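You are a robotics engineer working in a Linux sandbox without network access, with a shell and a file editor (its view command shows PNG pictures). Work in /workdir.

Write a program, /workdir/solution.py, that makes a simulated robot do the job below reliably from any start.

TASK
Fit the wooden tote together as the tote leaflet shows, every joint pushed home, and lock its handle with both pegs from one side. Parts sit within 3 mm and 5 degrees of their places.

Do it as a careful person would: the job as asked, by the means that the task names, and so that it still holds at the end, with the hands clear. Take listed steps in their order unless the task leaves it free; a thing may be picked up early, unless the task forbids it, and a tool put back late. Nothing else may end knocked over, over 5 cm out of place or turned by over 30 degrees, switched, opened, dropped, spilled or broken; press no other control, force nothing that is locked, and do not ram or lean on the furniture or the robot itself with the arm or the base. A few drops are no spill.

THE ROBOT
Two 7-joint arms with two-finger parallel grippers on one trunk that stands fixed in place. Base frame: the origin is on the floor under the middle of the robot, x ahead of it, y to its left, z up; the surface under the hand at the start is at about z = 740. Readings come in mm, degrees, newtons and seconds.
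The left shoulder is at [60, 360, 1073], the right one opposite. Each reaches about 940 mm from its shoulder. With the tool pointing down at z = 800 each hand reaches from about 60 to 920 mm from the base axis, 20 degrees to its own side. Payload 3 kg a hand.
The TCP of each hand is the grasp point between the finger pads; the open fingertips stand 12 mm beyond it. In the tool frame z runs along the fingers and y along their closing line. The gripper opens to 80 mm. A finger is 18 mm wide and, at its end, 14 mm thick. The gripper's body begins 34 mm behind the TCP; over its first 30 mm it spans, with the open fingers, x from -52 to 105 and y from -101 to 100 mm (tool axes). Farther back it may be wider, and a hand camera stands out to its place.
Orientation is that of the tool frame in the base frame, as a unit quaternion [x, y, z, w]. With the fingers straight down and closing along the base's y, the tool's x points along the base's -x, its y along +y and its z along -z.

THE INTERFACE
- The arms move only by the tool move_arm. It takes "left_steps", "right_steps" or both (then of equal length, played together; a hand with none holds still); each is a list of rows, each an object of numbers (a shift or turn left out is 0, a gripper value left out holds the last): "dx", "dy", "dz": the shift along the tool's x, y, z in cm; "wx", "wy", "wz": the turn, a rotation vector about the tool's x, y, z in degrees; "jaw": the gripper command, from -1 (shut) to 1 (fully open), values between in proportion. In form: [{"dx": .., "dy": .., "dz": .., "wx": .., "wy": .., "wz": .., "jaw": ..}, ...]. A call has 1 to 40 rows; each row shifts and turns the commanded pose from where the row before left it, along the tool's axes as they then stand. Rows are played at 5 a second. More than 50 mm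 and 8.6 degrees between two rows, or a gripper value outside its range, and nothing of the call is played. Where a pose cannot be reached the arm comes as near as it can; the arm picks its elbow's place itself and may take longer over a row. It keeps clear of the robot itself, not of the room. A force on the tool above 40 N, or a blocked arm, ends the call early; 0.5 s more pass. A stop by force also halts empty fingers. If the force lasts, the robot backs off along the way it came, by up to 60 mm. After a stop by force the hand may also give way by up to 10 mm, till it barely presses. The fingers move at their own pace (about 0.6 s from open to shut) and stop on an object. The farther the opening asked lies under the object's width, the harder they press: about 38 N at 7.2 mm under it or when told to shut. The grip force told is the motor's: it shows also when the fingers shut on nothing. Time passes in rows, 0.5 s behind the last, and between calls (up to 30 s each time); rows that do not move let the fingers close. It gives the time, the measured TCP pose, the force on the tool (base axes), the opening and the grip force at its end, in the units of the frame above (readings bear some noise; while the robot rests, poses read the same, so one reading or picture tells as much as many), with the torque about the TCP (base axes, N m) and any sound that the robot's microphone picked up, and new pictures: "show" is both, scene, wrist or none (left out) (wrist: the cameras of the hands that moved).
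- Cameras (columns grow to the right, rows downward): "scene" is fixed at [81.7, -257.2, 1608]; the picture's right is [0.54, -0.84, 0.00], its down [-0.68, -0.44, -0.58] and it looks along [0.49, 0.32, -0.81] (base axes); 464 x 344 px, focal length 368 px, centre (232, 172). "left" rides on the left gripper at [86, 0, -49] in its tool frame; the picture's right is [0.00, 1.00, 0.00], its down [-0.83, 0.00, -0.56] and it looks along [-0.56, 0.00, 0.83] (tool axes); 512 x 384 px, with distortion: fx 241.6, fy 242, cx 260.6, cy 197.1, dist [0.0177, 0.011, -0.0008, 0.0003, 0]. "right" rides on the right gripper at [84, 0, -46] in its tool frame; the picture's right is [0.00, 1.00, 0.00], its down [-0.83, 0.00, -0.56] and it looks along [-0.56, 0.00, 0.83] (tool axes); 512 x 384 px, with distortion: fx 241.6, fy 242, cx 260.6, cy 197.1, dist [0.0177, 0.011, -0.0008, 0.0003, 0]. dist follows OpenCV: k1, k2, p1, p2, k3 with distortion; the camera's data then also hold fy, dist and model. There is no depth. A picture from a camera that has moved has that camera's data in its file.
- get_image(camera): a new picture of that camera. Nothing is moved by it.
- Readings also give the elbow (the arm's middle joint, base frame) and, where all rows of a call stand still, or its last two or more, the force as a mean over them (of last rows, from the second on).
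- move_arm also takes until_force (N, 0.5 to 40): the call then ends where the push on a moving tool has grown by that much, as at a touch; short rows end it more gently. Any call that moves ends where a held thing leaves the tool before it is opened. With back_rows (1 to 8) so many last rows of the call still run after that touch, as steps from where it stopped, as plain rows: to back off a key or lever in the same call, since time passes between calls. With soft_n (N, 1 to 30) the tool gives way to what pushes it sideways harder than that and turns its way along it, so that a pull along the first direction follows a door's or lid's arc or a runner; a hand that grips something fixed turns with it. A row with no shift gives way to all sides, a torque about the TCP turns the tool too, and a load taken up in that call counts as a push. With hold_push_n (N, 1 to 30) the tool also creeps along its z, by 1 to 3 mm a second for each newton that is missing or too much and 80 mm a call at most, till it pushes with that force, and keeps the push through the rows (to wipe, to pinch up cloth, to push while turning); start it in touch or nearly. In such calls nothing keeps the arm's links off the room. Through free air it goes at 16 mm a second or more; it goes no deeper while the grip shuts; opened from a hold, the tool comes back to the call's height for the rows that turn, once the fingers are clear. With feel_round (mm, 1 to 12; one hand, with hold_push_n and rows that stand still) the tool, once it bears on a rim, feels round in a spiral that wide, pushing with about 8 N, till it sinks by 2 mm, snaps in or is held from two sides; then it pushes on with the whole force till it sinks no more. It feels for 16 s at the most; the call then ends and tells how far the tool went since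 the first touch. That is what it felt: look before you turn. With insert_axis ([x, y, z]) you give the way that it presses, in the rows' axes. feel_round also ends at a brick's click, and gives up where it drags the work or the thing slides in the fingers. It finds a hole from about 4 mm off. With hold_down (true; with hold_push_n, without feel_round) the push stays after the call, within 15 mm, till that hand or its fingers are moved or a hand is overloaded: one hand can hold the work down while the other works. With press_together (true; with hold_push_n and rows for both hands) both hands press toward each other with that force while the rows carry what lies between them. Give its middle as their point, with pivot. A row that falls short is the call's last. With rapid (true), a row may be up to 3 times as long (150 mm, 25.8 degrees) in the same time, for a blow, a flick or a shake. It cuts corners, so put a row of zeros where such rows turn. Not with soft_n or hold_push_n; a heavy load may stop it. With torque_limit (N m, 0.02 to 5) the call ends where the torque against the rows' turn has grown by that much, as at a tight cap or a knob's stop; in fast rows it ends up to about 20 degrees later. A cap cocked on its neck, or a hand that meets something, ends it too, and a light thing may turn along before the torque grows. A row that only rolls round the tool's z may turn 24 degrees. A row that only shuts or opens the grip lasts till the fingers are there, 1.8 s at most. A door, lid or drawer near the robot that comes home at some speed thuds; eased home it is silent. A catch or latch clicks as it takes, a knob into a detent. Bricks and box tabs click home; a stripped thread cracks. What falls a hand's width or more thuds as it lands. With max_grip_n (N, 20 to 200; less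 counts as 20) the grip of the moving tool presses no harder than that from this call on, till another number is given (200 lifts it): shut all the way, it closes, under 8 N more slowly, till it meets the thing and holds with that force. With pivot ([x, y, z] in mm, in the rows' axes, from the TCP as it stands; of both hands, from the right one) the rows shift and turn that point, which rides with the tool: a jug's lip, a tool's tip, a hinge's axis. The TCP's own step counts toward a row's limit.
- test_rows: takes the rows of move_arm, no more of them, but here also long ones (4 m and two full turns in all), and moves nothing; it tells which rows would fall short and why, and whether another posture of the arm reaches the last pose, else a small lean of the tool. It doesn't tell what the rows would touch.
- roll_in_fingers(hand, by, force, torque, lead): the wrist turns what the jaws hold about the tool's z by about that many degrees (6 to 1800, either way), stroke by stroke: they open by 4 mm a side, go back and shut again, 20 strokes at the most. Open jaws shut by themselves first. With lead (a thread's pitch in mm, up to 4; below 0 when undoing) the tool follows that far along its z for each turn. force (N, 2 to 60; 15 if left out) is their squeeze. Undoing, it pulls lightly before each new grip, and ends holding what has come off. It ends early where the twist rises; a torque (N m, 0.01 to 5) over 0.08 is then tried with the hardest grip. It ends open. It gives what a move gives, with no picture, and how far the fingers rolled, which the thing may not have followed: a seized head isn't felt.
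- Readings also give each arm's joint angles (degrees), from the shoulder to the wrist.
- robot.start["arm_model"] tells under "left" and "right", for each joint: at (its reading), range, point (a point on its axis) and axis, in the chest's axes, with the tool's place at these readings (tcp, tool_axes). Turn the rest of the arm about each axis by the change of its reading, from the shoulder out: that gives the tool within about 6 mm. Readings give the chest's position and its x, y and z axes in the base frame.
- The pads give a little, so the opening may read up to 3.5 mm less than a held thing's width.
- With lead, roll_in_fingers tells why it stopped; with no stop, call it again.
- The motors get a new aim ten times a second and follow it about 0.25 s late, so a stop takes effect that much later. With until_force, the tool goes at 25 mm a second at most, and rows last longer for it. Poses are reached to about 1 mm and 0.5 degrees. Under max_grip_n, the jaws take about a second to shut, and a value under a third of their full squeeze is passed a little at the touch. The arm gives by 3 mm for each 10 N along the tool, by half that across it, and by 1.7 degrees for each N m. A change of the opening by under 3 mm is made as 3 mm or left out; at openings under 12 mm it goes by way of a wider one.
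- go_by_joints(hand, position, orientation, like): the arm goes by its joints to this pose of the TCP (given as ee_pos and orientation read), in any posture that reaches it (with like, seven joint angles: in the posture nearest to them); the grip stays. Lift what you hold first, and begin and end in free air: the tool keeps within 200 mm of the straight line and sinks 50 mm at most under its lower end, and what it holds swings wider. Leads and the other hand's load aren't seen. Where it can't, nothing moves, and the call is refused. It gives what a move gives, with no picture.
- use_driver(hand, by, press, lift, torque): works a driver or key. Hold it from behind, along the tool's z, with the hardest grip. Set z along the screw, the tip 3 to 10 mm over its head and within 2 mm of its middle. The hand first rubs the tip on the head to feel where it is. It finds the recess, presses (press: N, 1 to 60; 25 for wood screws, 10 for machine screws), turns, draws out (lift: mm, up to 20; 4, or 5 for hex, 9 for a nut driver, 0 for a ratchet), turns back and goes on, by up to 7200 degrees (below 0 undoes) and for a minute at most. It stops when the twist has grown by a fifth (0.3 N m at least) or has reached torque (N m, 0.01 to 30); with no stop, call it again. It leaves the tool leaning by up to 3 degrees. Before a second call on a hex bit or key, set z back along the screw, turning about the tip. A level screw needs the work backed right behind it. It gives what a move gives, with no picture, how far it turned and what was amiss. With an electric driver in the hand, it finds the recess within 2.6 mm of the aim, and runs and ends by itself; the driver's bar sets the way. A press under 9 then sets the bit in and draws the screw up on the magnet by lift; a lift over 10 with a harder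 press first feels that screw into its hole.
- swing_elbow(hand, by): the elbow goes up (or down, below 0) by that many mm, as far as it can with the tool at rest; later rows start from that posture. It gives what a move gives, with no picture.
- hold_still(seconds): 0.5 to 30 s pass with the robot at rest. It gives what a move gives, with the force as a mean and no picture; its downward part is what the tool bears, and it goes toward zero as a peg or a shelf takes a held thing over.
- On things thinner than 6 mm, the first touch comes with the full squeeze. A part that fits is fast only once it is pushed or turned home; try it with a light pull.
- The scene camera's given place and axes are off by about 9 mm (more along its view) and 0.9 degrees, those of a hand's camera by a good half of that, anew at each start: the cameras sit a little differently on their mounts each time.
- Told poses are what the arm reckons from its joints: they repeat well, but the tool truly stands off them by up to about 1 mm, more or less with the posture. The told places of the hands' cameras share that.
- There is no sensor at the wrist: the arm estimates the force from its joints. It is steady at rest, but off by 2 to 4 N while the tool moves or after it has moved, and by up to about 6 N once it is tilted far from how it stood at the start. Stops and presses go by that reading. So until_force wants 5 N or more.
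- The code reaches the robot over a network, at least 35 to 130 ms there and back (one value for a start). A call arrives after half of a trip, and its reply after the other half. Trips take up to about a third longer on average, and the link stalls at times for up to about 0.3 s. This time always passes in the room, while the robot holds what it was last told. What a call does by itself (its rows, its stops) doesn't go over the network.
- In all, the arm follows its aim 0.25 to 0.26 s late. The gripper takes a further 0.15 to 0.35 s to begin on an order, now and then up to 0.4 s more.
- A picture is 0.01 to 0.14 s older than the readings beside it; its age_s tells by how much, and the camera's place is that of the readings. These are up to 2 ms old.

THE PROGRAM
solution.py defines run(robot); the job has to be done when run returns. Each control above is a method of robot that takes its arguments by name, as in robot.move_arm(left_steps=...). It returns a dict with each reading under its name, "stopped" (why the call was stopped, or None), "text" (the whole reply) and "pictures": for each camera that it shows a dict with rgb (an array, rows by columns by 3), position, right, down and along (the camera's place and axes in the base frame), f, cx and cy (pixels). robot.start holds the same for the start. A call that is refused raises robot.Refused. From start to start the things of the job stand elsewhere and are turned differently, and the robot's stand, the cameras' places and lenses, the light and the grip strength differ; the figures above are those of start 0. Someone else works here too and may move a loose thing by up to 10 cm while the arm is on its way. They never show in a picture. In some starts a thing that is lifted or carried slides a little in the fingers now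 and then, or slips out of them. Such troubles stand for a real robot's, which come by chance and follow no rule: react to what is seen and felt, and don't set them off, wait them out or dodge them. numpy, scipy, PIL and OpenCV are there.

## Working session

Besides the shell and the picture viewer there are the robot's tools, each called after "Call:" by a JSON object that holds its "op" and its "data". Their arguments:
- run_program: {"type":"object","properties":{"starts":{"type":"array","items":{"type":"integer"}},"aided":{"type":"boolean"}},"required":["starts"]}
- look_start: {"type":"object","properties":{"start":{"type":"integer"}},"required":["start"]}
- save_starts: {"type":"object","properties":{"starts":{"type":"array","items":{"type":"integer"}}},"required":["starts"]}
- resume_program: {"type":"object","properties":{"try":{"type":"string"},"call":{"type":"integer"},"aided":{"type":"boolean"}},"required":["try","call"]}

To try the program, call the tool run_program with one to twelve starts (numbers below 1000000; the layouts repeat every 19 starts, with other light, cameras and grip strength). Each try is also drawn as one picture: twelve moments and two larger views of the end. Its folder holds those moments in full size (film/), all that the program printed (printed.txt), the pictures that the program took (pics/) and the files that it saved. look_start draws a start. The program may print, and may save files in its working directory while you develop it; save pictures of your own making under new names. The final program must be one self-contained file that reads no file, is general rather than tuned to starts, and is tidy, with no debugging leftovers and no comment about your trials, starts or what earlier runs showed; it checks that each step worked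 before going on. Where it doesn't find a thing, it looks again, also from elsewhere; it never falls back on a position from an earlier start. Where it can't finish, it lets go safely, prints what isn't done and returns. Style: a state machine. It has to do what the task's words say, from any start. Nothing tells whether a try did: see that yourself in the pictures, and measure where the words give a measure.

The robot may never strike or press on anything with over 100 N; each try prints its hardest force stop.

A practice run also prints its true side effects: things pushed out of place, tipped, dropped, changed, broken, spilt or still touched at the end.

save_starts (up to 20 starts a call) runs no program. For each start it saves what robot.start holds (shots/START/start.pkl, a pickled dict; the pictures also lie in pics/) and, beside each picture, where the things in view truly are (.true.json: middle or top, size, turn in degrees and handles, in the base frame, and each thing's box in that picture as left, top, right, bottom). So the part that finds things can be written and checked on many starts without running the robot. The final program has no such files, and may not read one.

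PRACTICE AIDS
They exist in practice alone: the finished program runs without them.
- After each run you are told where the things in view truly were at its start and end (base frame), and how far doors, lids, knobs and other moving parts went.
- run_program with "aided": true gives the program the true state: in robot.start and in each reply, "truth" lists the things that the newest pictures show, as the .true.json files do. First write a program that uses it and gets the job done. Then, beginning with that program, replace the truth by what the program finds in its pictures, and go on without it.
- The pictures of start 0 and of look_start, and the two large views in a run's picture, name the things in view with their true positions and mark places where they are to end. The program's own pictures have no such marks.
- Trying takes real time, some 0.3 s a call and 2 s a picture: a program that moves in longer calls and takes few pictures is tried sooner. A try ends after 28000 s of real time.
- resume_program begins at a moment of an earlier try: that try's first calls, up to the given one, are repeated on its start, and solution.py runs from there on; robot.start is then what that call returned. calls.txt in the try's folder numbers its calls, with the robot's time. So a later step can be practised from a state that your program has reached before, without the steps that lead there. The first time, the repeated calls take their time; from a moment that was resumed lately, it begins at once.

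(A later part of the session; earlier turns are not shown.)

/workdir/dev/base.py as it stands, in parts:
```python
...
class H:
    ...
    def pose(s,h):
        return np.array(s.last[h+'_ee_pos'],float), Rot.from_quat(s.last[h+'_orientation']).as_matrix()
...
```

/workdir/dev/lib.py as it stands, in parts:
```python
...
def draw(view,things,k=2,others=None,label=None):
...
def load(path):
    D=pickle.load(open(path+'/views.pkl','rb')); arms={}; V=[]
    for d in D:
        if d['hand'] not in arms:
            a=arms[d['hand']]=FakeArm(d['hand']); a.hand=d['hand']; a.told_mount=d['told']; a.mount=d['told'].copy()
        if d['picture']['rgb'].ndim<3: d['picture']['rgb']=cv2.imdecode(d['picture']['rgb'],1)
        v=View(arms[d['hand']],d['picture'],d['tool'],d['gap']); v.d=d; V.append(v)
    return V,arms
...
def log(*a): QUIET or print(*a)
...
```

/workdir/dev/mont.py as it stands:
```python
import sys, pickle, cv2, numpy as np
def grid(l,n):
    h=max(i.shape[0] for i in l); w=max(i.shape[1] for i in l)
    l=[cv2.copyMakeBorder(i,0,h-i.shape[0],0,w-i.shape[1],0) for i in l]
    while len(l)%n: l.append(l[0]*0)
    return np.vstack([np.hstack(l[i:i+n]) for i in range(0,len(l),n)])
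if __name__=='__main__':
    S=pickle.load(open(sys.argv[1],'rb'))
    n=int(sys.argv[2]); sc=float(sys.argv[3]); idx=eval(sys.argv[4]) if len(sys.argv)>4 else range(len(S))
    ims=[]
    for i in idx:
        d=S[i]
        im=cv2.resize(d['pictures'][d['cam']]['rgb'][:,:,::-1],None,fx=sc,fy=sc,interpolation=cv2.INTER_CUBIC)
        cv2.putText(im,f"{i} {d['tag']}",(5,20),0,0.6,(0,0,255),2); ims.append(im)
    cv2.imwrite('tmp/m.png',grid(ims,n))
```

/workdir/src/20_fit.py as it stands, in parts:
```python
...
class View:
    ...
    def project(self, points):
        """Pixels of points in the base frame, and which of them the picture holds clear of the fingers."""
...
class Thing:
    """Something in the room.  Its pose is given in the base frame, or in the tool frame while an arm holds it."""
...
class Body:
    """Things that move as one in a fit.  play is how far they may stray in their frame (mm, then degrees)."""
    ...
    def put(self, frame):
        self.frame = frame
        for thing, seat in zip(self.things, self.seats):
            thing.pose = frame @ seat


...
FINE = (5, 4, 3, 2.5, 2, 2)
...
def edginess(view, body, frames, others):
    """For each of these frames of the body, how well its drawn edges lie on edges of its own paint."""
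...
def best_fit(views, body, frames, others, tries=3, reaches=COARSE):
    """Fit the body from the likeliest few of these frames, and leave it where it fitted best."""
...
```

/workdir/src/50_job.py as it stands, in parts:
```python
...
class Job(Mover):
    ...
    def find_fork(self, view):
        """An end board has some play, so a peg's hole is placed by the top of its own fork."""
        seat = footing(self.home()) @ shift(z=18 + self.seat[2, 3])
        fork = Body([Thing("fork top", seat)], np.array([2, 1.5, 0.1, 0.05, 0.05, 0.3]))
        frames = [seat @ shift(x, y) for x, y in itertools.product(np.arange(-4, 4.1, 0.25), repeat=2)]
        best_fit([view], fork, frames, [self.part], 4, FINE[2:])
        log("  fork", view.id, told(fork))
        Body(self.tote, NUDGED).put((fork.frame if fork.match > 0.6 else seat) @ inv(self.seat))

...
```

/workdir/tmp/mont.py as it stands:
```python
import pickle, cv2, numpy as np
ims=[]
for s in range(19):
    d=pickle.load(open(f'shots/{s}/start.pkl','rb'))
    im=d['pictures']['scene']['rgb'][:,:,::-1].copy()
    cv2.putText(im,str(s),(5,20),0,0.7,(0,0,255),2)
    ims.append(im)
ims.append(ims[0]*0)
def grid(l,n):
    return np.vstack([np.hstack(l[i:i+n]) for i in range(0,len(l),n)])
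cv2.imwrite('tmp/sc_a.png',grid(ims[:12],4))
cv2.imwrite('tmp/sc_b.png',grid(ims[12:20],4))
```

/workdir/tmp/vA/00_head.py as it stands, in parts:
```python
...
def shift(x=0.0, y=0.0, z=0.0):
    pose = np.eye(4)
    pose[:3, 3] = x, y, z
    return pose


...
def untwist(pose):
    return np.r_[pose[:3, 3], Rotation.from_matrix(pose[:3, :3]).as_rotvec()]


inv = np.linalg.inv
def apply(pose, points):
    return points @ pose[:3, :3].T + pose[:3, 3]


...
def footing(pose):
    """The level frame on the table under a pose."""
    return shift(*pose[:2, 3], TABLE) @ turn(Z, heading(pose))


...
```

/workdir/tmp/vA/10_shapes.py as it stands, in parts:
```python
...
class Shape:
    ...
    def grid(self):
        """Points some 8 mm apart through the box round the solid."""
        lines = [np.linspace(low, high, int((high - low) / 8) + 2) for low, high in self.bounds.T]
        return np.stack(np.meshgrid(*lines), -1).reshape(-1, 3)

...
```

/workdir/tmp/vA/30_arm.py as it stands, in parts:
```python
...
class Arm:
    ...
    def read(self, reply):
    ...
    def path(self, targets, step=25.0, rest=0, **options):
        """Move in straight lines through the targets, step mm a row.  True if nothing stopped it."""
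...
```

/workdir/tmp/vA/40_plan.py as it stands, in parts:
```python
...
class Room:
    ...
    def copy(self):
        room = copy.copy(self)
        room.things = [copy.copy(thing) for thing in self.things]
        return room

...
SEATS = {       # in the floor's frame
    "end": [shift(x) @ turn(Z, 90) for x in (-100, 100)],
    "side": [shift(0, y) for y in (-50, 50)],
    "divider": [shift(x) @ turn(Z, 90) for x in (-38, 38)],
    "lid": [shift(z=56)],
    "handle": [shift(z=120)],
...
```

```bash
cd /workdir && cat src/20_fit.py; cat dev/t30.py; cat dev/brief.py
```

```text
# ---------------------------------------------------------------- pictures and fitting

def finger_blocks(gap):
    """The two fingers in the tool frame."""
    parts = [(-9, 9, 0, 14, -8, 12), (-10, 10, 6, 22, -20, -4), (-11, 11, 0, 27, -36, -20)]
    return [block(x0, x1, *sorted((side * (gap / 2 + y0), side * (gap / 2 + y1))), z0, z1)
            for side in (-1, 1) for x0, x1, y0, y1, z0, z1 in parts]


PAINTS = {      # log red/green, log blue/green and log green, each less that of the table
    "table": [(0, 0, 0), (0.05, -0.1, -0.6)],
    "blue": [(-0.18, 0.32, -0.4), (-0.08, 0.18, -1.0)],
    "red": [(0.75, -0.07, -0.8)],
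    "orange": [(0.37, -0.27, -0.1), (0.42, -0.3, -0.5)],
    "pine": [(0.19, -0.12, 0.2), (0.22, -0.2, -0.15)],
    "brown": [(0.33, -0.08, -0.7), (0.3, -0.12, -1.2)],
    "white": [(0.07, 0.1, 0.3)],
}
GAMMA = 1.9


def tone(light):
    """Light on a scale in which edges in the shade stand out as well."""
    return 16 * light ** (0.5 / GAMMA)


class View:
    """A picture of a hand camera, with the tool's pose and opening at that moment."""

    def __init__(self, arm, picture, tool, gap):
        self.arm, self.tool, self.rgb = arm, tool, picture["rgb"]
        self.focal = np.array([picture["f"], picture.get("fy", picture["f"])])
        self.centre = np.array([picture["cx"], picture["cy"]]) - 0.5
        self.lens = np.array(picture.get("dist", np.zeros(5)), float)
        self.size, self.load = np.array(self.rgb.shape[1::-1]), arm.load
        self.fingers = np.array(finger_blocks(gap)) + np.array([[-1.5], [1.5]])

    def light(self):
        """The picture in linear light, where a blurred edge lies midway between its sides."""
        return cv2.GaussianBlur((self.rgb.astype(np.float32) + 4) ** GAMMA, (0, 0), 0.6)

    def paints(self):
        """For each pixel, the number of the nearest of PAINTS."""
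        tint = np.log(cv2.blur(self.rgb, (2, 2)).astype(np.float32) + 4)
        tint = np.dstack([tint[..., 0] - tint[..., 1], tint[..., 2] - tint[..., 1], tint[..., 1]])
        table = tint[(np.abs(tint[..., 0] + 0.14) < 0.16) & (tint[..., 1] < -0.02) & (tint[..., 2] > 4.2)]
        tint -= np.median(table, 0) if len(table) > 5000 else (-0.06, -0.12, 5.0)
        weights = np.float32([1, 1, 0.04])
        return np.argmin([np.min([(tint - np.float32(shade)) ** 2 @ weights for shade in shades], 0) for shades in PAINTS.values()], 0).astype(np.int8)

    @property
    def camera(self):
        return self.tool @ self.arm.mount

    def pixels(self, local):
        """Pixels of points in the camera's frame."""
        depth = np.maximum(local[:, 2], 1e-3)
        x, y = (local[:, 0] / depth).clip(-2, 2), (local[:, 1] / depth).clip(-2, 2)
        k1, k2, p1, p2, k3 = self.lens
        r2 = x * x + y * y
        gain = 1 + r2 * (k1 + r2 * (k2 + r2 * k3))
        bent = np.stack([x * gain + 2 * p1 * x * y + p2 * (r2 + 2 * x * x), y * gain + p1 * (r2 + 2 * y * y) + 2 * p2 * x * y], 1)
        return bent * self.focal + self.centre

    def project(self, points):
        """Pixels of points in the base frame, and which of them the picture holds clear of the fingers."""
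        local = apply(inv(self.camera), points)
        pixels = self.pixels(local)
        shown = (local[:, 2] > 15) & (pixels > 3).all(1) & (pixels < self.size - 4).all(1)
        low = np.nonzero(shown & (pixels[:, 1] > 0.65 * self.size[1]))[0]
        eye = self.arm.mount[:3, 3]
        shown[low] = ~crosses(self.fingers, eye, apply(inv(self.tool), points[low]) - eye + 1e-6)
        return pixels, shown


class Thing:
    """Something in the room.  Its pose is given in the base frame, or in the tool frame while an arm holds it."""

    def __init__(self, kind, pose, shape=None):
        self.kind, self.shape, self.pose, self.holder = kind, shape or SHAPES[kind], pose, None

    def place(self, view=None):
        """The pose in the base frame, now or in that view."""
        if self.holder is None:
            return self.pose
        return (view.tool if view and view.arm is self.holder else self.holder.pose) @ self.pose

    def hides(self, view, points, slack):
        back = inv(self.place(view))
        return self.shape.hides(apply(back, view.camera[:3, 3]), apply(back, points), slack)


def visible_edges(view, thing, others):
    """Edge points of a thing that the view shows, and their directions, in the thing's frame."""
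    pose = thing.place(view)
    points, ways = thing.shape.edges(apply(inv(pose), view.camera[:3, 3]))
    world = apply(pose, points)
    shown = view.project(world)[1] & (world[:, 2] > TABLE - 4)
    for other in others:
        slack = 0.35 if other is thing else -3 if other.holder and not thing.holder else 0.9
        shown[shown] = ~other.hides(view, world[shown], slack)
    return points[shown], ways[shown]


def find_edges(light, pixels, normals, reach):
    """Offset along each normal to the likeliest edge within reach pixels, and that edge's contrast."""
    steps = np.arange(-reach - 1, reach + 1.01, 0.5)
    across = normals[:, ::-1] * (-1, 1)
    profile = 0
    for aside in (-1.5, 0, 1.5):
        at = (pixels[:, None] + steps[:, None] * normals[:, None] + aside * across[:, None]).astype(np.float32)
        profile = profile + cv2.remap(light, at[..., 0], at[..., 1], cv2.INTER_LINEAR, borderMode=cv2.BORDER_REPLICATE) / 3
    slope, contrast = [np.linalg.norm(line[:, 2:] - line[:, :-2], axis=2) for line in (profile, tone(profile))]
    peaks = (slope[:, 1:-1] >= slope[:, 2:]) & (slope[:, 1:-1] > slope[:, :-2])
    merit = np.sqrt(contrast[:, 1:-1]) * peaks * np.exp(-(steps[2:-2] / reach) ** 2)
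    best, rows = merit.argmax(1) + 1, np.arange(len(pixels))
    before, peak, after = slope[rows, best - 1], slope[rows, best], slope[rows, best + 1]
    fine = (0.5 * (before - after) / np.minimum(before - 2 * peak + after, -1e-6)).clip(-1, 1)
    return steps[best + 1] + 0.5 * fine, contrast[rows, best] * (merit.max(1) > 0)


class Body:
    """Things that move as one in a fit.  play is how far they may stray in their frame (mm, then degrees)."""

    def __init__(self, things, play, frame=None):
        self.things = things
        self.frame = things[0].pose if frame is None else frame
        self.first = self.frame
        self.seats = [inv(self.frame) @ thing.pose for thing in things]
        self.play, self.match, self.count = play, 0, 0

    def put(self, frame):
        self.frame = frame
        for thing, seat in zip(self.things, self.seats):
            thing.pose = frame @ seat


COARSE = (12, 9, 7, 5, 4, 3, 2.5, 2, 2)
WIDE = (16, 14, *COARSE)
FINE = (5, 4, 3, 2.5, 2, 2)
MOUNT_PLAY = np.array([6, 6, 12, 1, 1, 1])


def fit(views, bodies, others=(), reaches=FINE, arms=()):
    """Move the bodies, and the cameras of the given arms on their mounts, till drawn and seen edges agree.

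    Each body gets count (how many of its edge points are in view) and match (the share of them that found their edge).
    """
    solids = {*others, *[thing for body in bodies for thing in body.things]}
    size = 6 * (len(bodies) + len(arms))
    shown = {}
    for round_, reach in enumerate(reaches):
        normal, pull = np.zeros((size, size)), np.zeros(size)
        for b, body in enumerate(bodies):
            found = total = 0
            for (v, view), (t, thing) in itertools.product(enumerate(views), enumerate(body.things)):
                if round_ % 3 == 0:
                    shown[b, v, t] = visible_edges(view, thing, solids)
                points, ways = shown[b, v, t]
                if not len(points):
                    continue
                seen = inv(view.camera) @ thing.place(view)
                local = apply(seen, points)
                pixels = view.pixels(local)
                along = view.pixels(apply(seen, points + ways)) - pixels
                normals = unit(along)[:, ::-1] * (-1, 1)
                offset, contrast = find_edges(view.light, pixels, normals, reach)
                long = np.linalg.norm(along, axis=1) * local[:, 2] > 0.25 * view.focal[0]
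                weight = long * ((contrast - 2.5) / 6).clip(0, 1) / (1 + (offset / (0.22 * reach)) ** 2)
                found += (long * ((contrast - 2) / 2).clip(0, 1) * (np.abs(offset) < 1.1)).sum()
                total += long.sum()
                slope = normals * view.focal / local[:, 2:]
                slope = np.c_[slope, -(slope * local[:, :2]).sum(1) / local[:, 2]]
                own = slope @ (seen @ inv(body.seats[t]))[:3, :3]
                jacobian = np.zeros((len(points), size))
                jacobian[:, 6 * b:6 * b + 6] = np.c_[own, np.cross(apply(body.seats[t], points), own)]
                if view.arm in arms:
                    k = 6 * (len(bodies) + arms.index(view.arm))
                    jacobian[:, k:k + 6] = -np.c_[slope, np.cross(local, slope)]
                normal += jacobian.T @ (jacobian * weight[:, None])
                pull += jacobian.T @ (weight * offset)
            body.match, body.count = found / max(total, 1), total
        strays = [(untwist(inv(body.first) @ body.frame), body.play) for body in bodies]
        strays += [(untwist(inv(arm.told_mount) @ arm.mount), MOUNT_PLAY) for arm in arms]
        stray, play = np.hstack([s for s, _ in strays]), np.hstack([np.r_[p[:3], np.radians(p[3:])] for _, p in strays]) + 1e-6
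        step = np.linalg.solve(normal + np.diag(play ** -2), pull - stray / play ** 2).reshape(-1, 6)
        for body, move in zip(bodies, step):
            body.put(body.frame @ twist(move))
        for arm, move in zip(arms, step[len(bodies):]):
            arm.mount = arm.mount @ twist(move)


def edginess(view, body, frames, others):
    """For each of these frames of the body, how well its drawn edges lie on edges of its own paint."""
    total, count = np.zeros(len(frames)), 10
    for thing, seat in zip(body.things, body.seats):
        points, ways = visible_edges(view, thing, {*others, *body.things})
        if len(points):
            poses = inv(view.camera) @ thing.place(view) @ inv(thing.pose) @ np.array(frames) @ seat
            first, second = [view.pixels((np.c_[at, np.ones(len(at))] @ poses[:, :3].transpose(0, 2, 1)).reshape(-1, 3)) for at in (points, points + ways)]
            normals = 2 * unit(second - first)[:, ::-1] * (-1, 1)
            layers = np.dstack([tone(view.light), np.float32(view.paints == list(PAINTS).index(thing.shape.paint))])
            one, two = [cv2.remap(layers, np.float32(at).reshape(len(frames), -1, 2), None, cv2.INTER_LINEAR, borderMode=cv2.BORDER_REPLICATE)
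                        for at in (first - normals, first + normals)]
            total += (np.tanh(np.linalg.norm(one - two, axis=2) / 20) * (0.3 + np.maximum(one, two)[..., 3])).sum(1)
            count += len(points)
    return total / count


def best_fit(views, body, frames, others, tries=3, reaches=COARSE):
    """Fit the body from the likeliest few of these frames, and leave it where it fitted best."""
    best, origin = None, body.frame
    if len(frames) > tries:
        frames = [frames[k] for k in np.argsort(-sum(edginess(view, body, frames, others) for view in views))[:tries]]
    for frame in frames:
        body.first = frame
        body.put(frame)
        fit(views, [body], others, reaches)
        merit = body.match * body.count / (body.count + 10)
        if best is None or merit > best[0]:
            best = merit, body.frame, body.match, body.count
    _, frame, body.match, body.count = best
    body.put(frame)
    body.first = origin
    return body


def better_fit(views, body, *search):
    """Leave a fitted body where it is, unless it fits clearly better from one of some other frames."""
    frame, match = body.frame, body.match
    if best_fit(views, body, *search).match < match + 0.08:
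        body.put(frame)
        body.match = match


import re,glob,sys
for d in sorted(glob.glob('/workdir/runs/0*')):
    if int(d.split('/')[-1][:3])<int(sys.argv[1]): continue
    try: L=open(d+'/log.txt').read().split('== ')
    except: continue
    out=[]
    for s in L:
        if s.startswith('pin'):
            R=[[float(x) for x in re.findall(r'-?\d+\.?\d*',l)] for l in s.split('\n') if l.startswith('     [')]
            back=[round(R[i][5]) for i in range(1,len(R)-1) if R[i+1][2]>R[i][2]+3]
            out.append(f"{len(R)}:{back[:12]} f>4:{sum(r[8]>4 for r in R)}")
    if out: print(d.split('/')[-1],' | '.join(out))
import sys,re,glob
for d in sorted(glob.glob(f'/workdir/runs/{sys.argv[1]}*')):
    print('#',d.split('/')[-1]); pat=sys.argv[2] if len(sys.argv)>2 else 'choose |Trouble|Error|STOP|SOUND|END|NOT'
    for l in open(d+'/log.txt'):
        if re.search(pat,l) and not l.startswith('== choose'): print(l.rstrip()[:170])
```

```bash
cd /workdir/dev && cat t7.py lib.py | head -70; cd .. && python dev/t30.py 34; grep -h "  fork" runs/04[0-7]*/log.txt | awk '{print $4, $5,$6,$7,$8}' | head -100 | tr '\n' ';'
```

```text
from lib import *
def pic(run,i,k=2):
    V,A=load('/workdir/runs/'+run); v=V[i]; v.arm.mount=v.d['mount']; T=[Thing(k_,p) for k_,p in v.d['things']]
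    return draw(v,T,k,label=f'{run} {i}')
if __name__=='__main__': cv2.imwrite('../tmp/m.png',grid([pic(a.split(':')[0],int(a.split(':')[1]),float(sys.argv[2])) for a in sys.argv[3:]],int(sys.argv[1])))
import glob, pickle, sys, time
exec(''.join(open(f).read() for f in sorted(glob.glob('/workdir/src/*.py'))))
from mont import grid
np.set_printoptions(precision=2,suppress=True,linewidth=200)
_A=np.radians(34.23)
M0=np.eye(4); M0[:3,:3]=np.array([[0,1,0],[-np.cos(_A),0,-np.sin(_A)],[-np.sin(_A),0,np.cos(_A)]]).T; M0[:3,3]=86,0,-49.3
class FakeArm:
    def __init__(s,name): s.name=name; s.mount=M0.copy(); s.told_mount=M0.copy(); s.pose=np.eye(4); s.load=None
def oldviews(path,arms):
    out=[]
    for d in pickle.load(open(path,'rb')):
        if 'tcp' not in d: out.append(None); continue
        p=d['pictures'][d['cam']]; u,_,vt=np.linalg.svd(np.array([p['right'],p['down'],p['along']]).T)
        T=np.eye(4); T[:3,:3]=u@vt@M0[:3,:3].T; T[:3,3]=d['tcp'][0]
        gap=d['last'][d['cam']+'_finger_gap'] if 'last' in d else 80
        v=View(arms[d['cam']],p,T,gap); v.d=d; out.append(v)
    return out
def draw(view,things,k=2,others=None,label=None):
    im=cv2.resize(view.rgb[:,:,::-1],None,fx=k,fy=k,interpolation=cv2.INTER_CUBIC)
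    tones=view.light
    for t in things:
        P,W=visible_edges(view,t,list(things)+list(others or []))
        if not len(P): continue
        T=t.place(view); uv=view.project(apply(T,P))[0]; al=view.project(apply(T,P+W))[0]-uv
        off,c=find_edges(tones,uv,unit(al)[:,::-1]*(-1,1),2)
        for p,o,cc in zip(uv,off,c):
            col=(0,255,0) if abs(o)<0.6 and cc>3 else ((255,255,0) if cc<=3 else (255,0,255))
            cv2.circle(im,tuple((((p+.5)*k-.5)*16).astype(int)),14 if k>1 else 8,col,-1,cv2.LINE_AA,4)
    if label: cv2.putText(im,label,(5,18),0,0.55,(0,0,255),2)
    return im
def rect(v,T,w,h,k=6,plane='xz',gain=1.0):
    from v0 import ticks
    a,b=np.meshgrid(np.arange(-w*k,w*k+1)/k,np.arange(h[1]*k,h[0]*k-1,-1)/k)
    P=np.zeros((a.size,3)); P[:,'xyz'.index(plane[0])]=a.ravel(); P[:,'xyz'.index(plane[1])]=b.ravel()
    uv=v.pixels(apply(inv(v.camera)@T,P)).reshape(*a.shape,2).astype(np.float32)
    return ticks(cv2.remap(v.rgb[:,:,::-1].copy(),uv[...,0],uv[...,1],cv2.INTER_CUBIC),w,h,k,gain)
def at(x,y,z,yaw): return shift(x,y,z)@turn(Z,yaw)
def show(T): return f"{T[:3,3].round(2)} yaw {heading(T):.2f} tilt {np.degrees(T[2,:2]).round(2)}"

def load(path):
    D=pickle.load(open(path+'/views.pkl','rb')); arms={}; V=[]
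    for d in D:
        if d['hand'] not in arms:
            a=arms[d['hand']]=FakeArm(d['hand']); a.hand=d['hand']; a.told_mount=d['told']; a.mount=d['told'].copy()
        if d['picture']['rgb'].ndim<3: d['picture']['rgb']=cv2.imdecode(d['picture']['rgb'],1)
        v=View(arms[d['hand']],d['picture'],d['tool'],d['gap']); v.d=d; V.append(v)
    return V,arms
def sheet(V,n=4,k=1.0,path='/workdir/tmp/m.png'):
    ims=[]
    for i,v in enumerate(V):
        im=cv2.resize(v.rgb[:,:,::-1],None,fx=k,fy=k,interpolation=cv2.INTER_AREA if k<1 else cv2.INTER_CUBIC); cv2.putText(im,str(i),(5,18),0,.6,(0,0,255),2); ims.append(im)
    cv2.imwrite(path,grid(ims,n))
def ortho(V,z=740,xs=(250,1200),ys=(-600,950),res=2.5):
    gx,gy=np.meshgrid(np.arange(xs[1],xs[0],-res),np.arange(ys[1],ys[0],-res),indexing='ij')
    P=np.c_[gx.ravel(),gy.ravel(),np.full(gx.size,z)]
    out=np.zeros((gx.size,3),np.uint8); best=np.full(gx.size,-1.)
    for v in V:
        uv,ok=v.project(P); q=unit(v.camera[:3,3]-P)[:,2]*ok
        m=ok&(q>best); best[m]=q[m]; i=uv[m].round().astype(int); out[m]=v.rgb[i[:,1],i[:,0],::-1]
    im=out.reshape(*gx.shape,3).copy()
    for x in range(300,1200,100): cv2.putText(im,str(x),(0,int((xs[1]-x)/res)+4),0,.35,(0,255,255),1); cv2.line(im,(28,int((xs[1]-x)/res)),(im.shape[1],int((xs[1]-x)/res)),(0,160,160),1) if x%200==0 else 0
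    for y in range(-400,1000,200): cv2.putText(im,str(y),(int((ys[1]-y)/res)-10,im.shape[0]-4),0,.35,(0,255,255),1); cv2.line(im,(int((ys[1]-y)/res),0),(int((ys[1]-y)/res),im.shape[0]-15),(0,160,160),1)
    return im
import json
def truth(s):
040_start42 40:[] f>4:16
041_start42 40:[] f>4:3 | 51:[60, 59, -5] f>4:5
042_start53 30:[-3] f>4:10 | 26:[-3] f>4:2
042_start55 28:[-5] f>4:3 | 26:[] f>4:2
042_start58 30:[-3] f>4:2 | 30:[] f>4:0
045_start66 27:[] f>4:3 | 26:[] f>4:1
045_start70 27:[] f>4:3 | 28:[] f>4:3
045_start77 27:[] f>4:3 | 26:[] f>4:2
045_start78 127:[28, 25, 21, 19, 18, 14, 16, 16, 15, 13, 14, 14] f>4:71
046_start71 50:[57, 15, 10] f>4:20 | 61:[60, 59, 59, 58, 57, 56, 57, 56, 56, 56, 56] f>4:15
046_start72 27:[] f>4:3 | 27:[] f>4:1
046_start73 25:[] f>4:4 | 32:[] f>4:7
047_start74 46:[56, 56, 56] f>4:9 | 27:[] f>4:2
0.41/66 [-1. -2.5 0. -0.;0.97/68 [-0.9 -0. 0. -0.;0.81/54 [-0.7 0.4 0. -0.;0.95/64 [-0.3 -0.2 0. 0.;0.96/74 [-0.5 0.1 0. -0.;0.76/213 [ 0.5 2.1 0.;0.92/52 [-1.7 0. 0. 0.;0.82/220 [ 0.7 0.2 0.1;1.00/64 [ 0.7 -0.9 0.;0.98/220 [ 0.5 -0.2 0.1;0.92/52 [-1.1 0.1 0. -0.;0.91/220 [ 0.8 0.1 0.;0.00/0 [1.3 1.5 0. 0.;0.92/212 [-0.5 0.2 0. 0.;0.91/216 [-0.2 0.3 0. 0.;0.66/44 [-1.2 0.3 0. -0.;0.86/218 [0.9 0. 0. 0.;0.99/112 [-0.2 1.4 -0. 0.;1.00/212 [-0.5 -0.1 0. 0.;0.52/54 [-1. -2.5 0. 0.;0.79/216 [ 0.5 -0.1 0.;0.95/44 [-0.6 -0.2 0. 0.;0.90/218 [ 0.5 0.1 -0.;1.00/48 [-1. -0.5 0. -0.;0.66/48 [-0.8 -1.2 -0. -0.;0.94/216 [ 0.5 -0.2 -0.1;0.83/60 [-0.2 0.2 0. -0.;0.89/220 [ 1. 0.1 0.;0.94/102 [ 0.5 -1.3 -0.;0.81/212 [ 0.8 0.2 0.;0.84/143 [-0.9 -0.5 0. 0.;0.85/212 [-1.2 0.1 0. 0.;0.77/50 [-1.1 -4.4 0. 0.;0.87/220 [ 0.7 -0.2 0.;0.97/66 [-0.5 0.6 -0. 0.;0.91/216 [ 0.6 0.1 -0.;
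```

```bash
cd /workdir/dev && python t7.py 2 1.5 047_start74:31 047_start74:32 047_start74:33 047_start74:34
```

```text
(no output)
```

View /workdir/tmp/m.png

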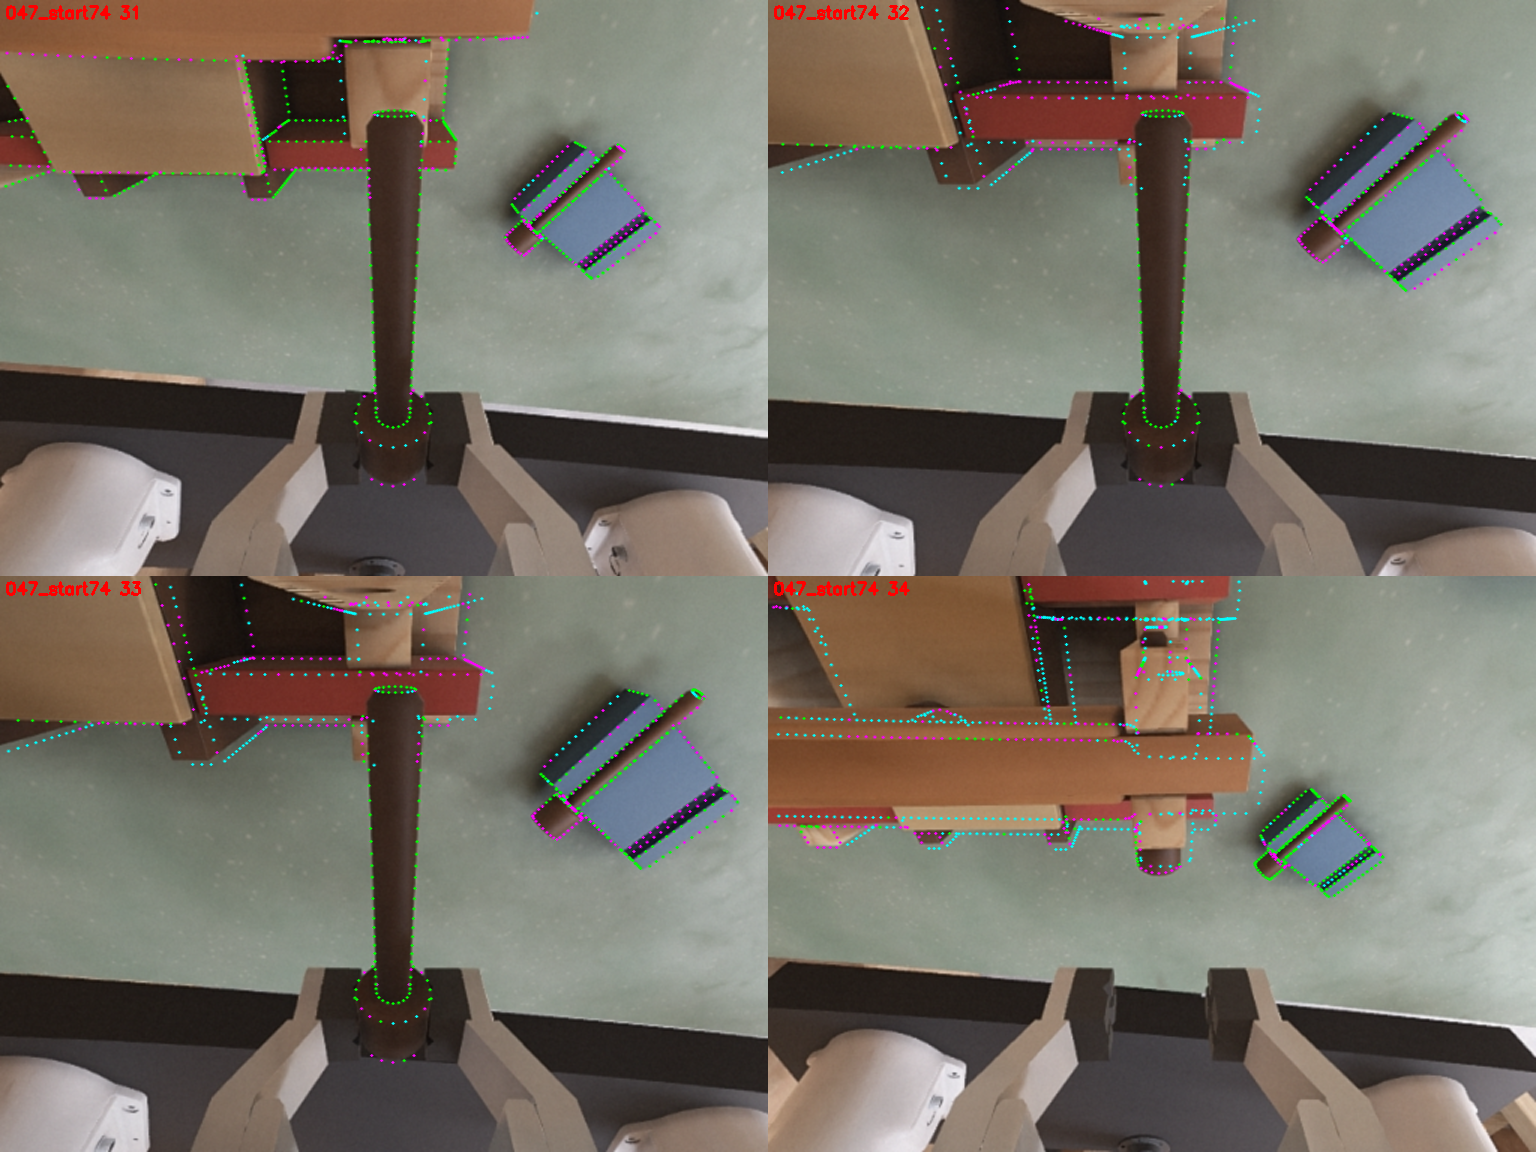

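```bash
cd /workdir/dev && cat > t40.py <<'EOF'
from lib import *
import re,os
def cases():
    for d in sorted(glob.glob('/workdir/runs/04*')):
        if not os.path.exists(d+'/views.pkl'): continue
        L=open(d+'/log.txt').read().split('\n'); V=None
        for i,l in enumerate(L):
            m=re.match(r'  fork (\d+) ',l)
            if m:
                if V is None: V,A=load(d)
                if int(m.group(1))>=len(V): continue
                v=V[int(m.group(1))]; v.arm.mount=v.d['mount']; yield d.split('/')[-1],int(m.group(1)),v,l
def setup(v):
    T=[Thing(k,p) for k,p in v.d['things']]
    pegs=[t for t in T if t.kind=='peg']; peg=min(pegs,key=lambda t:np.linalg.norm(t.pose[:3,3]-v.tool[:3,3]))
    floor=T[0].pose
    seats=[floor@s for s in SEATS['peg']]
    seat=min(seats,key=lambda s:np.linalg.norm(s[:2,3]-peg.pose[:2,3])+200*(s[:3,0]@peg.pose[:3,0]<0))
    return peg,footing(seat)@shift(z=138)
if __name__=='__main__':
  ims=[]
  for run,i,v,l in cases():
    if v.d['gap']>22: continue
    peg,seat=setup(v)
    fork=Body([Thing("fork top",seat)],np.array([2,1.5,0.1,0.05,0.05,0.3]))
    G=list(itertools.product(np.arange(-4,4.1,0.25),repeat=2)); frames=[seat@shift(x,y) for x,y in G]
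    e=edginess(v,fork,frames,[peg]).reshape(33,33); k=np.unravel_index(e.argmax(),e.shape)
    fork.put(seat); best_fit([v],fork,frames,[peg],4,FINE[2:])
    u=untwist(inv(seat)@fork.frame)[:2]
    print(run,i,'edgy',np.array(k)*.25-4,e.max().round(2),'fit',u.round(1),round(fork.match,2),fork.count,(e.max(0)[::2]*100).astype(int))
    c=v.project(apply(seat,np.array([[10,0,15.]])))[0][0].astype(int); im=draw(v,fork.things,3,[peg]); x0=int(np.clip(c[0]-55,0,400))*3; y0=int(np.clip(c[1]-50,0,280))*3
    im=im[y0:y0+300,x0:x0+330].copy(); cv2.putText(im,f'{run[:3]}_{run[9:]} {i}',(5,18),0,.55,(0,0,255),2); ims.append(im)
  cv2.imwrite('../tmp/m.png',grid(ims,5))
EOF
python t40.py
```

```text
042_start53 75 edgy [ 0.25 -0.5 ] 0.68 fit [ 0.7 -0.6] 0.92 90 [24 26 47 56 55 39 63 67 42 29 22 22 28 29 28 21 18]
042_start53 83 edgy [ 0.75 -0.25] 0.57 fit [ 0.6 -0. ] 0.82 96 [20 19 19 19 19 20 27 54 54 46 26 23 23 23 21 22 21]
042_start55 72 edgy [-1.    0.25] 0.6 fit [0.  0.3] 0.91 90 [29 23 21 24 20 23 29 41 57 51 43 32 24 22 24 20 19]
042_start55 80 edgy [-0.25 -0.5 ] 0.61 fit [-0.4 -0.3] 0.81 108 [40 40 45 51 52 46 52 61 56 52 38 33 35 33 31 32 31]
042_start58 89 edgy [3. 0.] 0.68 fit [-0.7  0. ] 0.85 108 [25 32 38 41 36 32 37 62 67 56 41 29 27 26 27 26 26]
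042_start58 96 edgy [0.75 1.75] 0.68 fit [0.4 2.1] 0.75 224 [22 24 32 38 41 41 42 38 41 47 61 67 65 55 51 49 46]
045_start66 76 edgy [-0.5   0.25] 0.59 fit [-0.4  0. ] 0.96 92 [15 16 16 18 19 17 23 47 55 58 36 34 38 25 24 25 25]
045_start66 84 edgy [ 0.75 -1.25] 0.33 fit [-0.1 -1. ] 0.84 102 [16 16 17 21 26 27 29 23 17 14 14 13 13 11 11 10 10]
045_start70 93 edgy [-0.75  0.  ] 0.85 fit [-0. -0.] 0.91 92 [57 60 54 48 47 47 48 77 84 64 48 46 44 40 39 37 34]
045_start70 101 edgy [0.75 1.5 ] 0.93 fit [1.2 1.7] 0.8 102 [28 30 33 54 58 59 62 45 53 73 91 92 90 82 69 64 59]
045_start70 105 edgy [0.5 0. ] 1.18 fit [0.2 0.3] 0.87 216 [ 55  60  63  64  65  72  96 115 117 115 106  83  66  58  58  57  57]
045_start77 70 edgy [-1.25  0.25] 0.75 fit [0.5 0.3] 0.87 94 [38 39 33 38 45 43 43 52 72 68 47 43 34 30 29 27 22]
045_start77 78 edgy [-0.25  1.  ] 0.93 fit [-0.3  1.5] 0.93 194 [30 31 45 52 53 53 48 43 59 87 92 88 81 65 40 44 50]
045_start78 83 edgy [-1.5  -2.25] 0.56 fit [-1.2 -0.2] 0.75 94 [35 38 50 55 54 53 52 48 53 50 46 38 35 35 34 32 30]
045_start78 285 edgy [1.   0.25] 0.63 fit [0.8 0.2] 0.78 216 [45 42 38 36 36 38 50 55 61 61 53 44 38 35 32 31 30]
046_start71 116 edgy [1. 0.] 0.6 fit [ 1.1 -0.1] 0.8 90 [18 17 17 20 20 19 28 49 60 59 50 30 25 24 24 20 28]
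046_start71 123 edgy [ 0.25 -1.  ] 0.67 fit [ 0.5 -0.5] 0.94 96 [26 31 30 30 27 46 66 65 58 38 29 32 31 32 27 19 17]
046_start72 73 edgy [-1.   -1.25] 0.65 fit [ 0.9 -1.1] 0.88 88 [51 50 40 34 37 56 64 44 28 24 23 31 33 29 25 24 20]
046_start72 81 edgy [1.25 0.  ] 0.53 fit [-0.6  0.3] 0.96 94 [16 18 18 18 19 19 22 38 52 45 39 22 22 25 29 26 25]
046_start73 74 edgy [ 0.75 -1.25] 0.89 fit [ 0.7 -1.2] 0.88 148 [27 30 31 45 66 87 88 80 55 32 33 37 37 36 41 43 40]
046_start73 82 edgy [-0.75 -0.25] 0.93 fit [-1.2 -0.4] 0.86 196 [43 42 42 43 56 87 90 93 92 87 63 47 45 43 42 41 42]
047_start74 31 edgy [-1.  -1.5] 0.51 fit [-1.2 -1.1] 0.86 92 [49 40 34 29 35 51 47 45 42 31 28 26 25 22 22 19 19]
047_start74 39 edgy [-0.5  0.5] 0.71 fit [-0.5  0.6] 0.83 96 [33 33 28 23 23 23 24 35 59 71 61 49 43 37 31 28 23]
```

View /workdir/tmp/m.png

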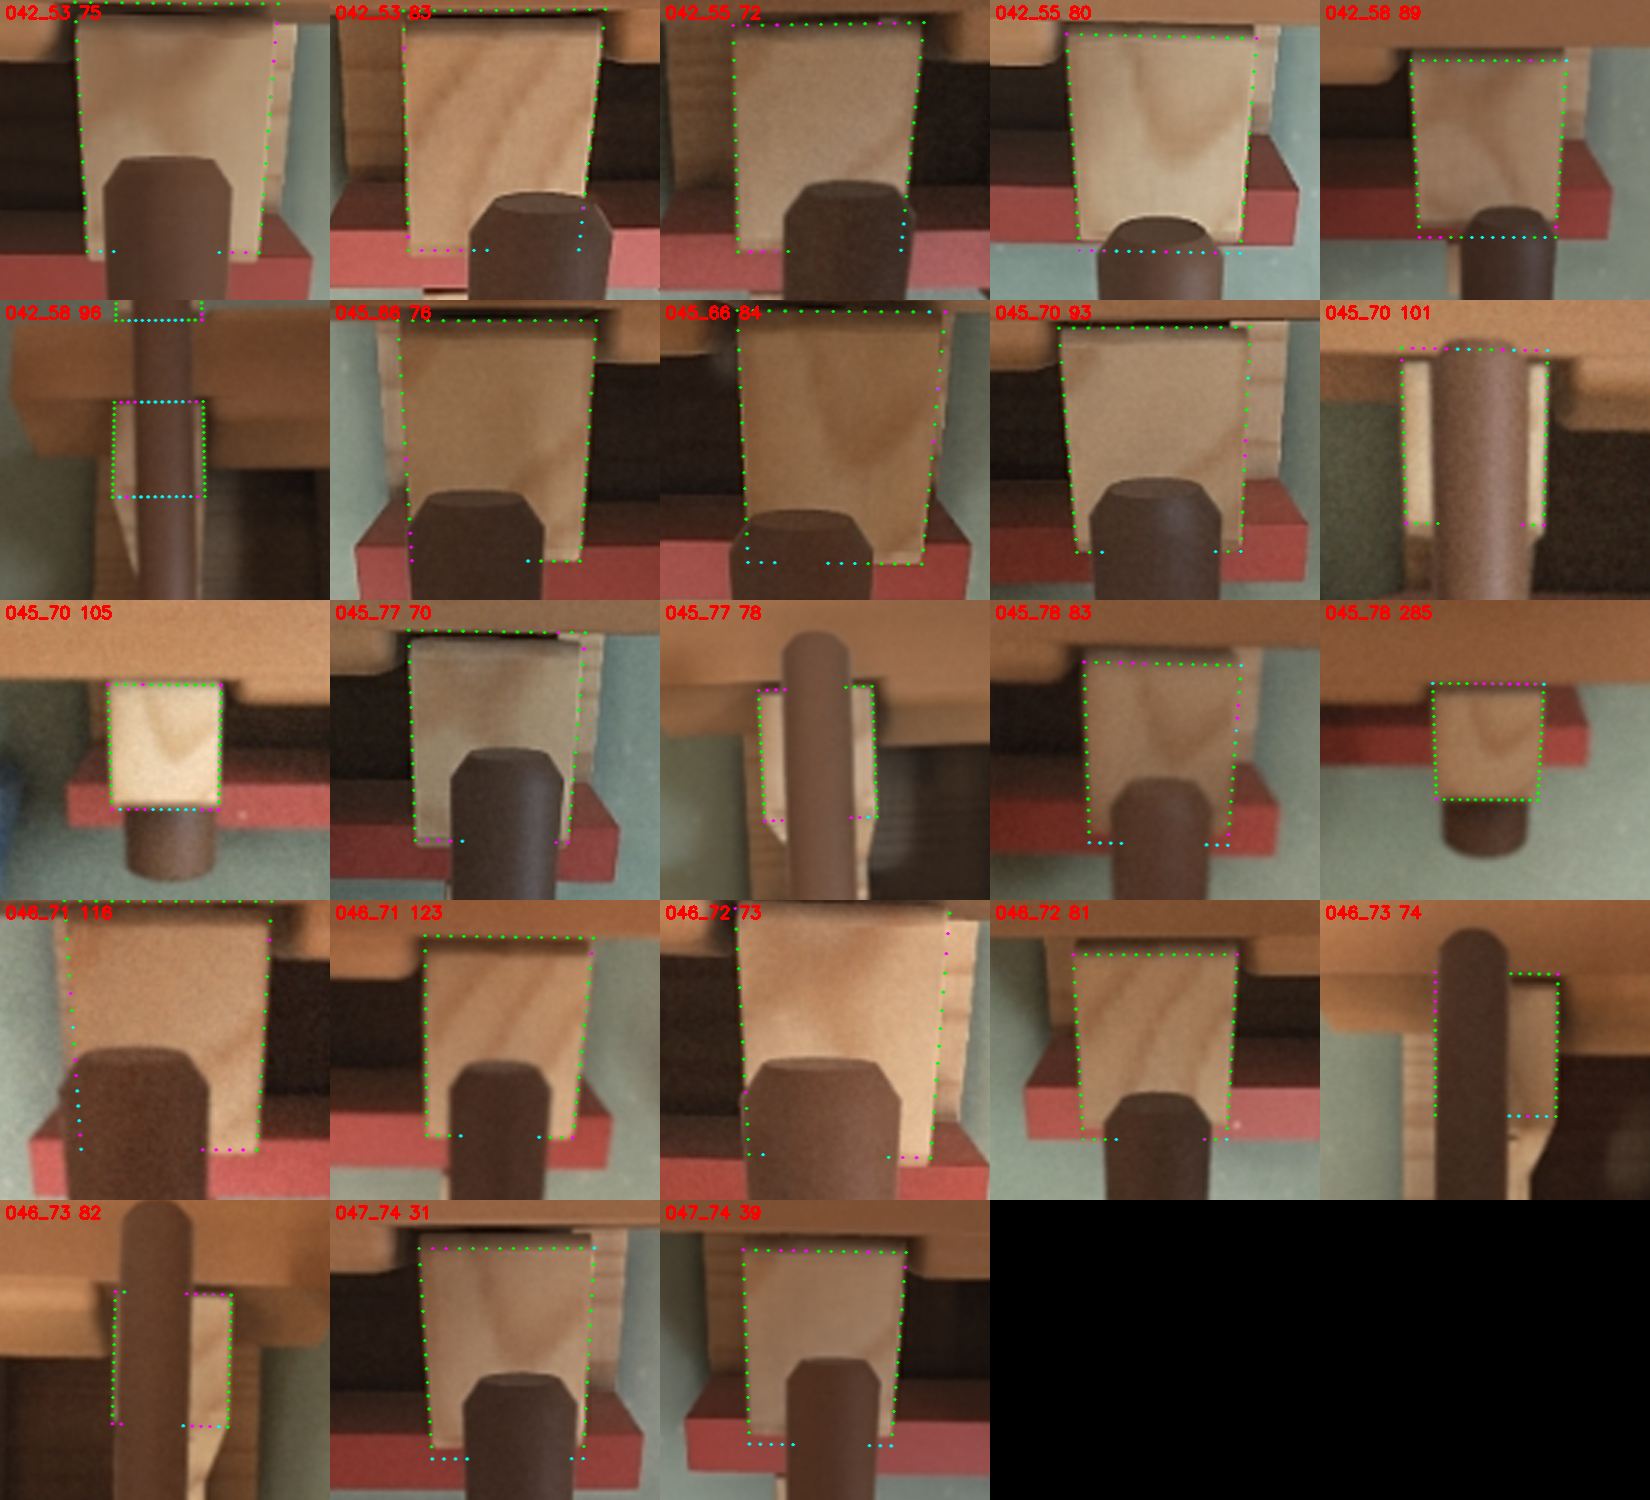

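```bash
cd /workdir && cat > dev/t41.py <<'EOF'
import re,glob,sys
for d in sorted(glob.glob('/workdir/runs/0*')):
    if int(d.split('/')[-1][:3])<int(sys.argv[1]): continue
    try: L=open(d+'/log.txt').read().split('== ')
    except: continue
    for s in L:
        if s.startswith('pin'):
            R=[[float(x) for x in re.findall(r'-?\d+\.?\d*',l)] for l in s.split('\n') if l.startswith('     [')]
            print(d.split('/')[-1],len(R),' '.join(f"{r[5]:.0f}:{r[8]:.0f}" for r in R[:45] if r[8]>2.5))
EOF
python dev/t41.py 30
```

```text
040_start42 40 63:3 61:5 60:6 58:7 56:7 54:7 52:7 49:4 12:3 11:5 10:7 9:8 5:4 4:4 2:5 -1:5 -3:5 -4:6 -7:5
041_start42 40 59:3 -4:4 -5:6 -6:8 -6:3
041_start42 51 61:5 60:8 61:7 59:9
042_start53 30 20:4 17:3 16:4 14:4 11:5 10:5 8:5 6:4 4:5 1:3 -1:3 -2:6 -3:8
042_start53 26 -2:5 -3:8
042_start55 28 61:4 60:6 -4:4 -5:8
042_start55 26 -2:5 -4:8
042_start58 30 44:3 -2:4 -3:7
042_start58 30 
045_start66 27 -3:7 -5:8 -5:7
045_start66 26 41:3 -1:8
045_start70 27 -2:4 -3:6 -4:8 -4:4
045_start70 28 29:3 20:3 -1:5 -1:9 -1:5
045_start77 27 -3:3 -3:6 -4:8 -4:5
045_start77 26 46:3 -1:4 -1:8 -1:6
045_start78 127 51:4 50:5 48:5 46:6 44:7 42:6 41:6 39:6 36:7 35:7 33:7 31:7 28:8 31:3 29:4 28:5 27:6 25:7 25:4 23:6 21:6 21:7 23:3 22:5 21:7 19:7 22:3 20:4 20:6
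046_start71 50 60:6 58:7 57:7 35:3 34:3 32:3 30:3 28:5 26:3 25:5 22:6 21:6 18:6 17:6 15:7 17:4 16:6 14:7 12:6 10:7 13:3 11:4 9:5 6:4 4:4 2:4 -0:3
046_start71 61 60:7 61:4 59:9 60:4 59:7 59:4 58:9 59:5 57:8 58:6 56:9 57:3 57:9 56:9
046_start72 27 -3:5 -5:7 -5:5
046_start72 27 -3:4 -3:7 -3:3
046_start73 25 64:3 63:5 0:5 -0:8 -0:6
046_start73 32 62:4 40:3 28:3 25:4 23:5 21:3 19:4 17:4 15:4 13:4 11:4 9:3 7:3 5:4 3:4 1:4 -1:3 -2:8 -1:5
047_start74 46 61:5 60:6 58:6 56:8 56:8 56:7 33:4 -8:5 -8:9
047_start74 27 -3:4 -4:8 -4:5
```

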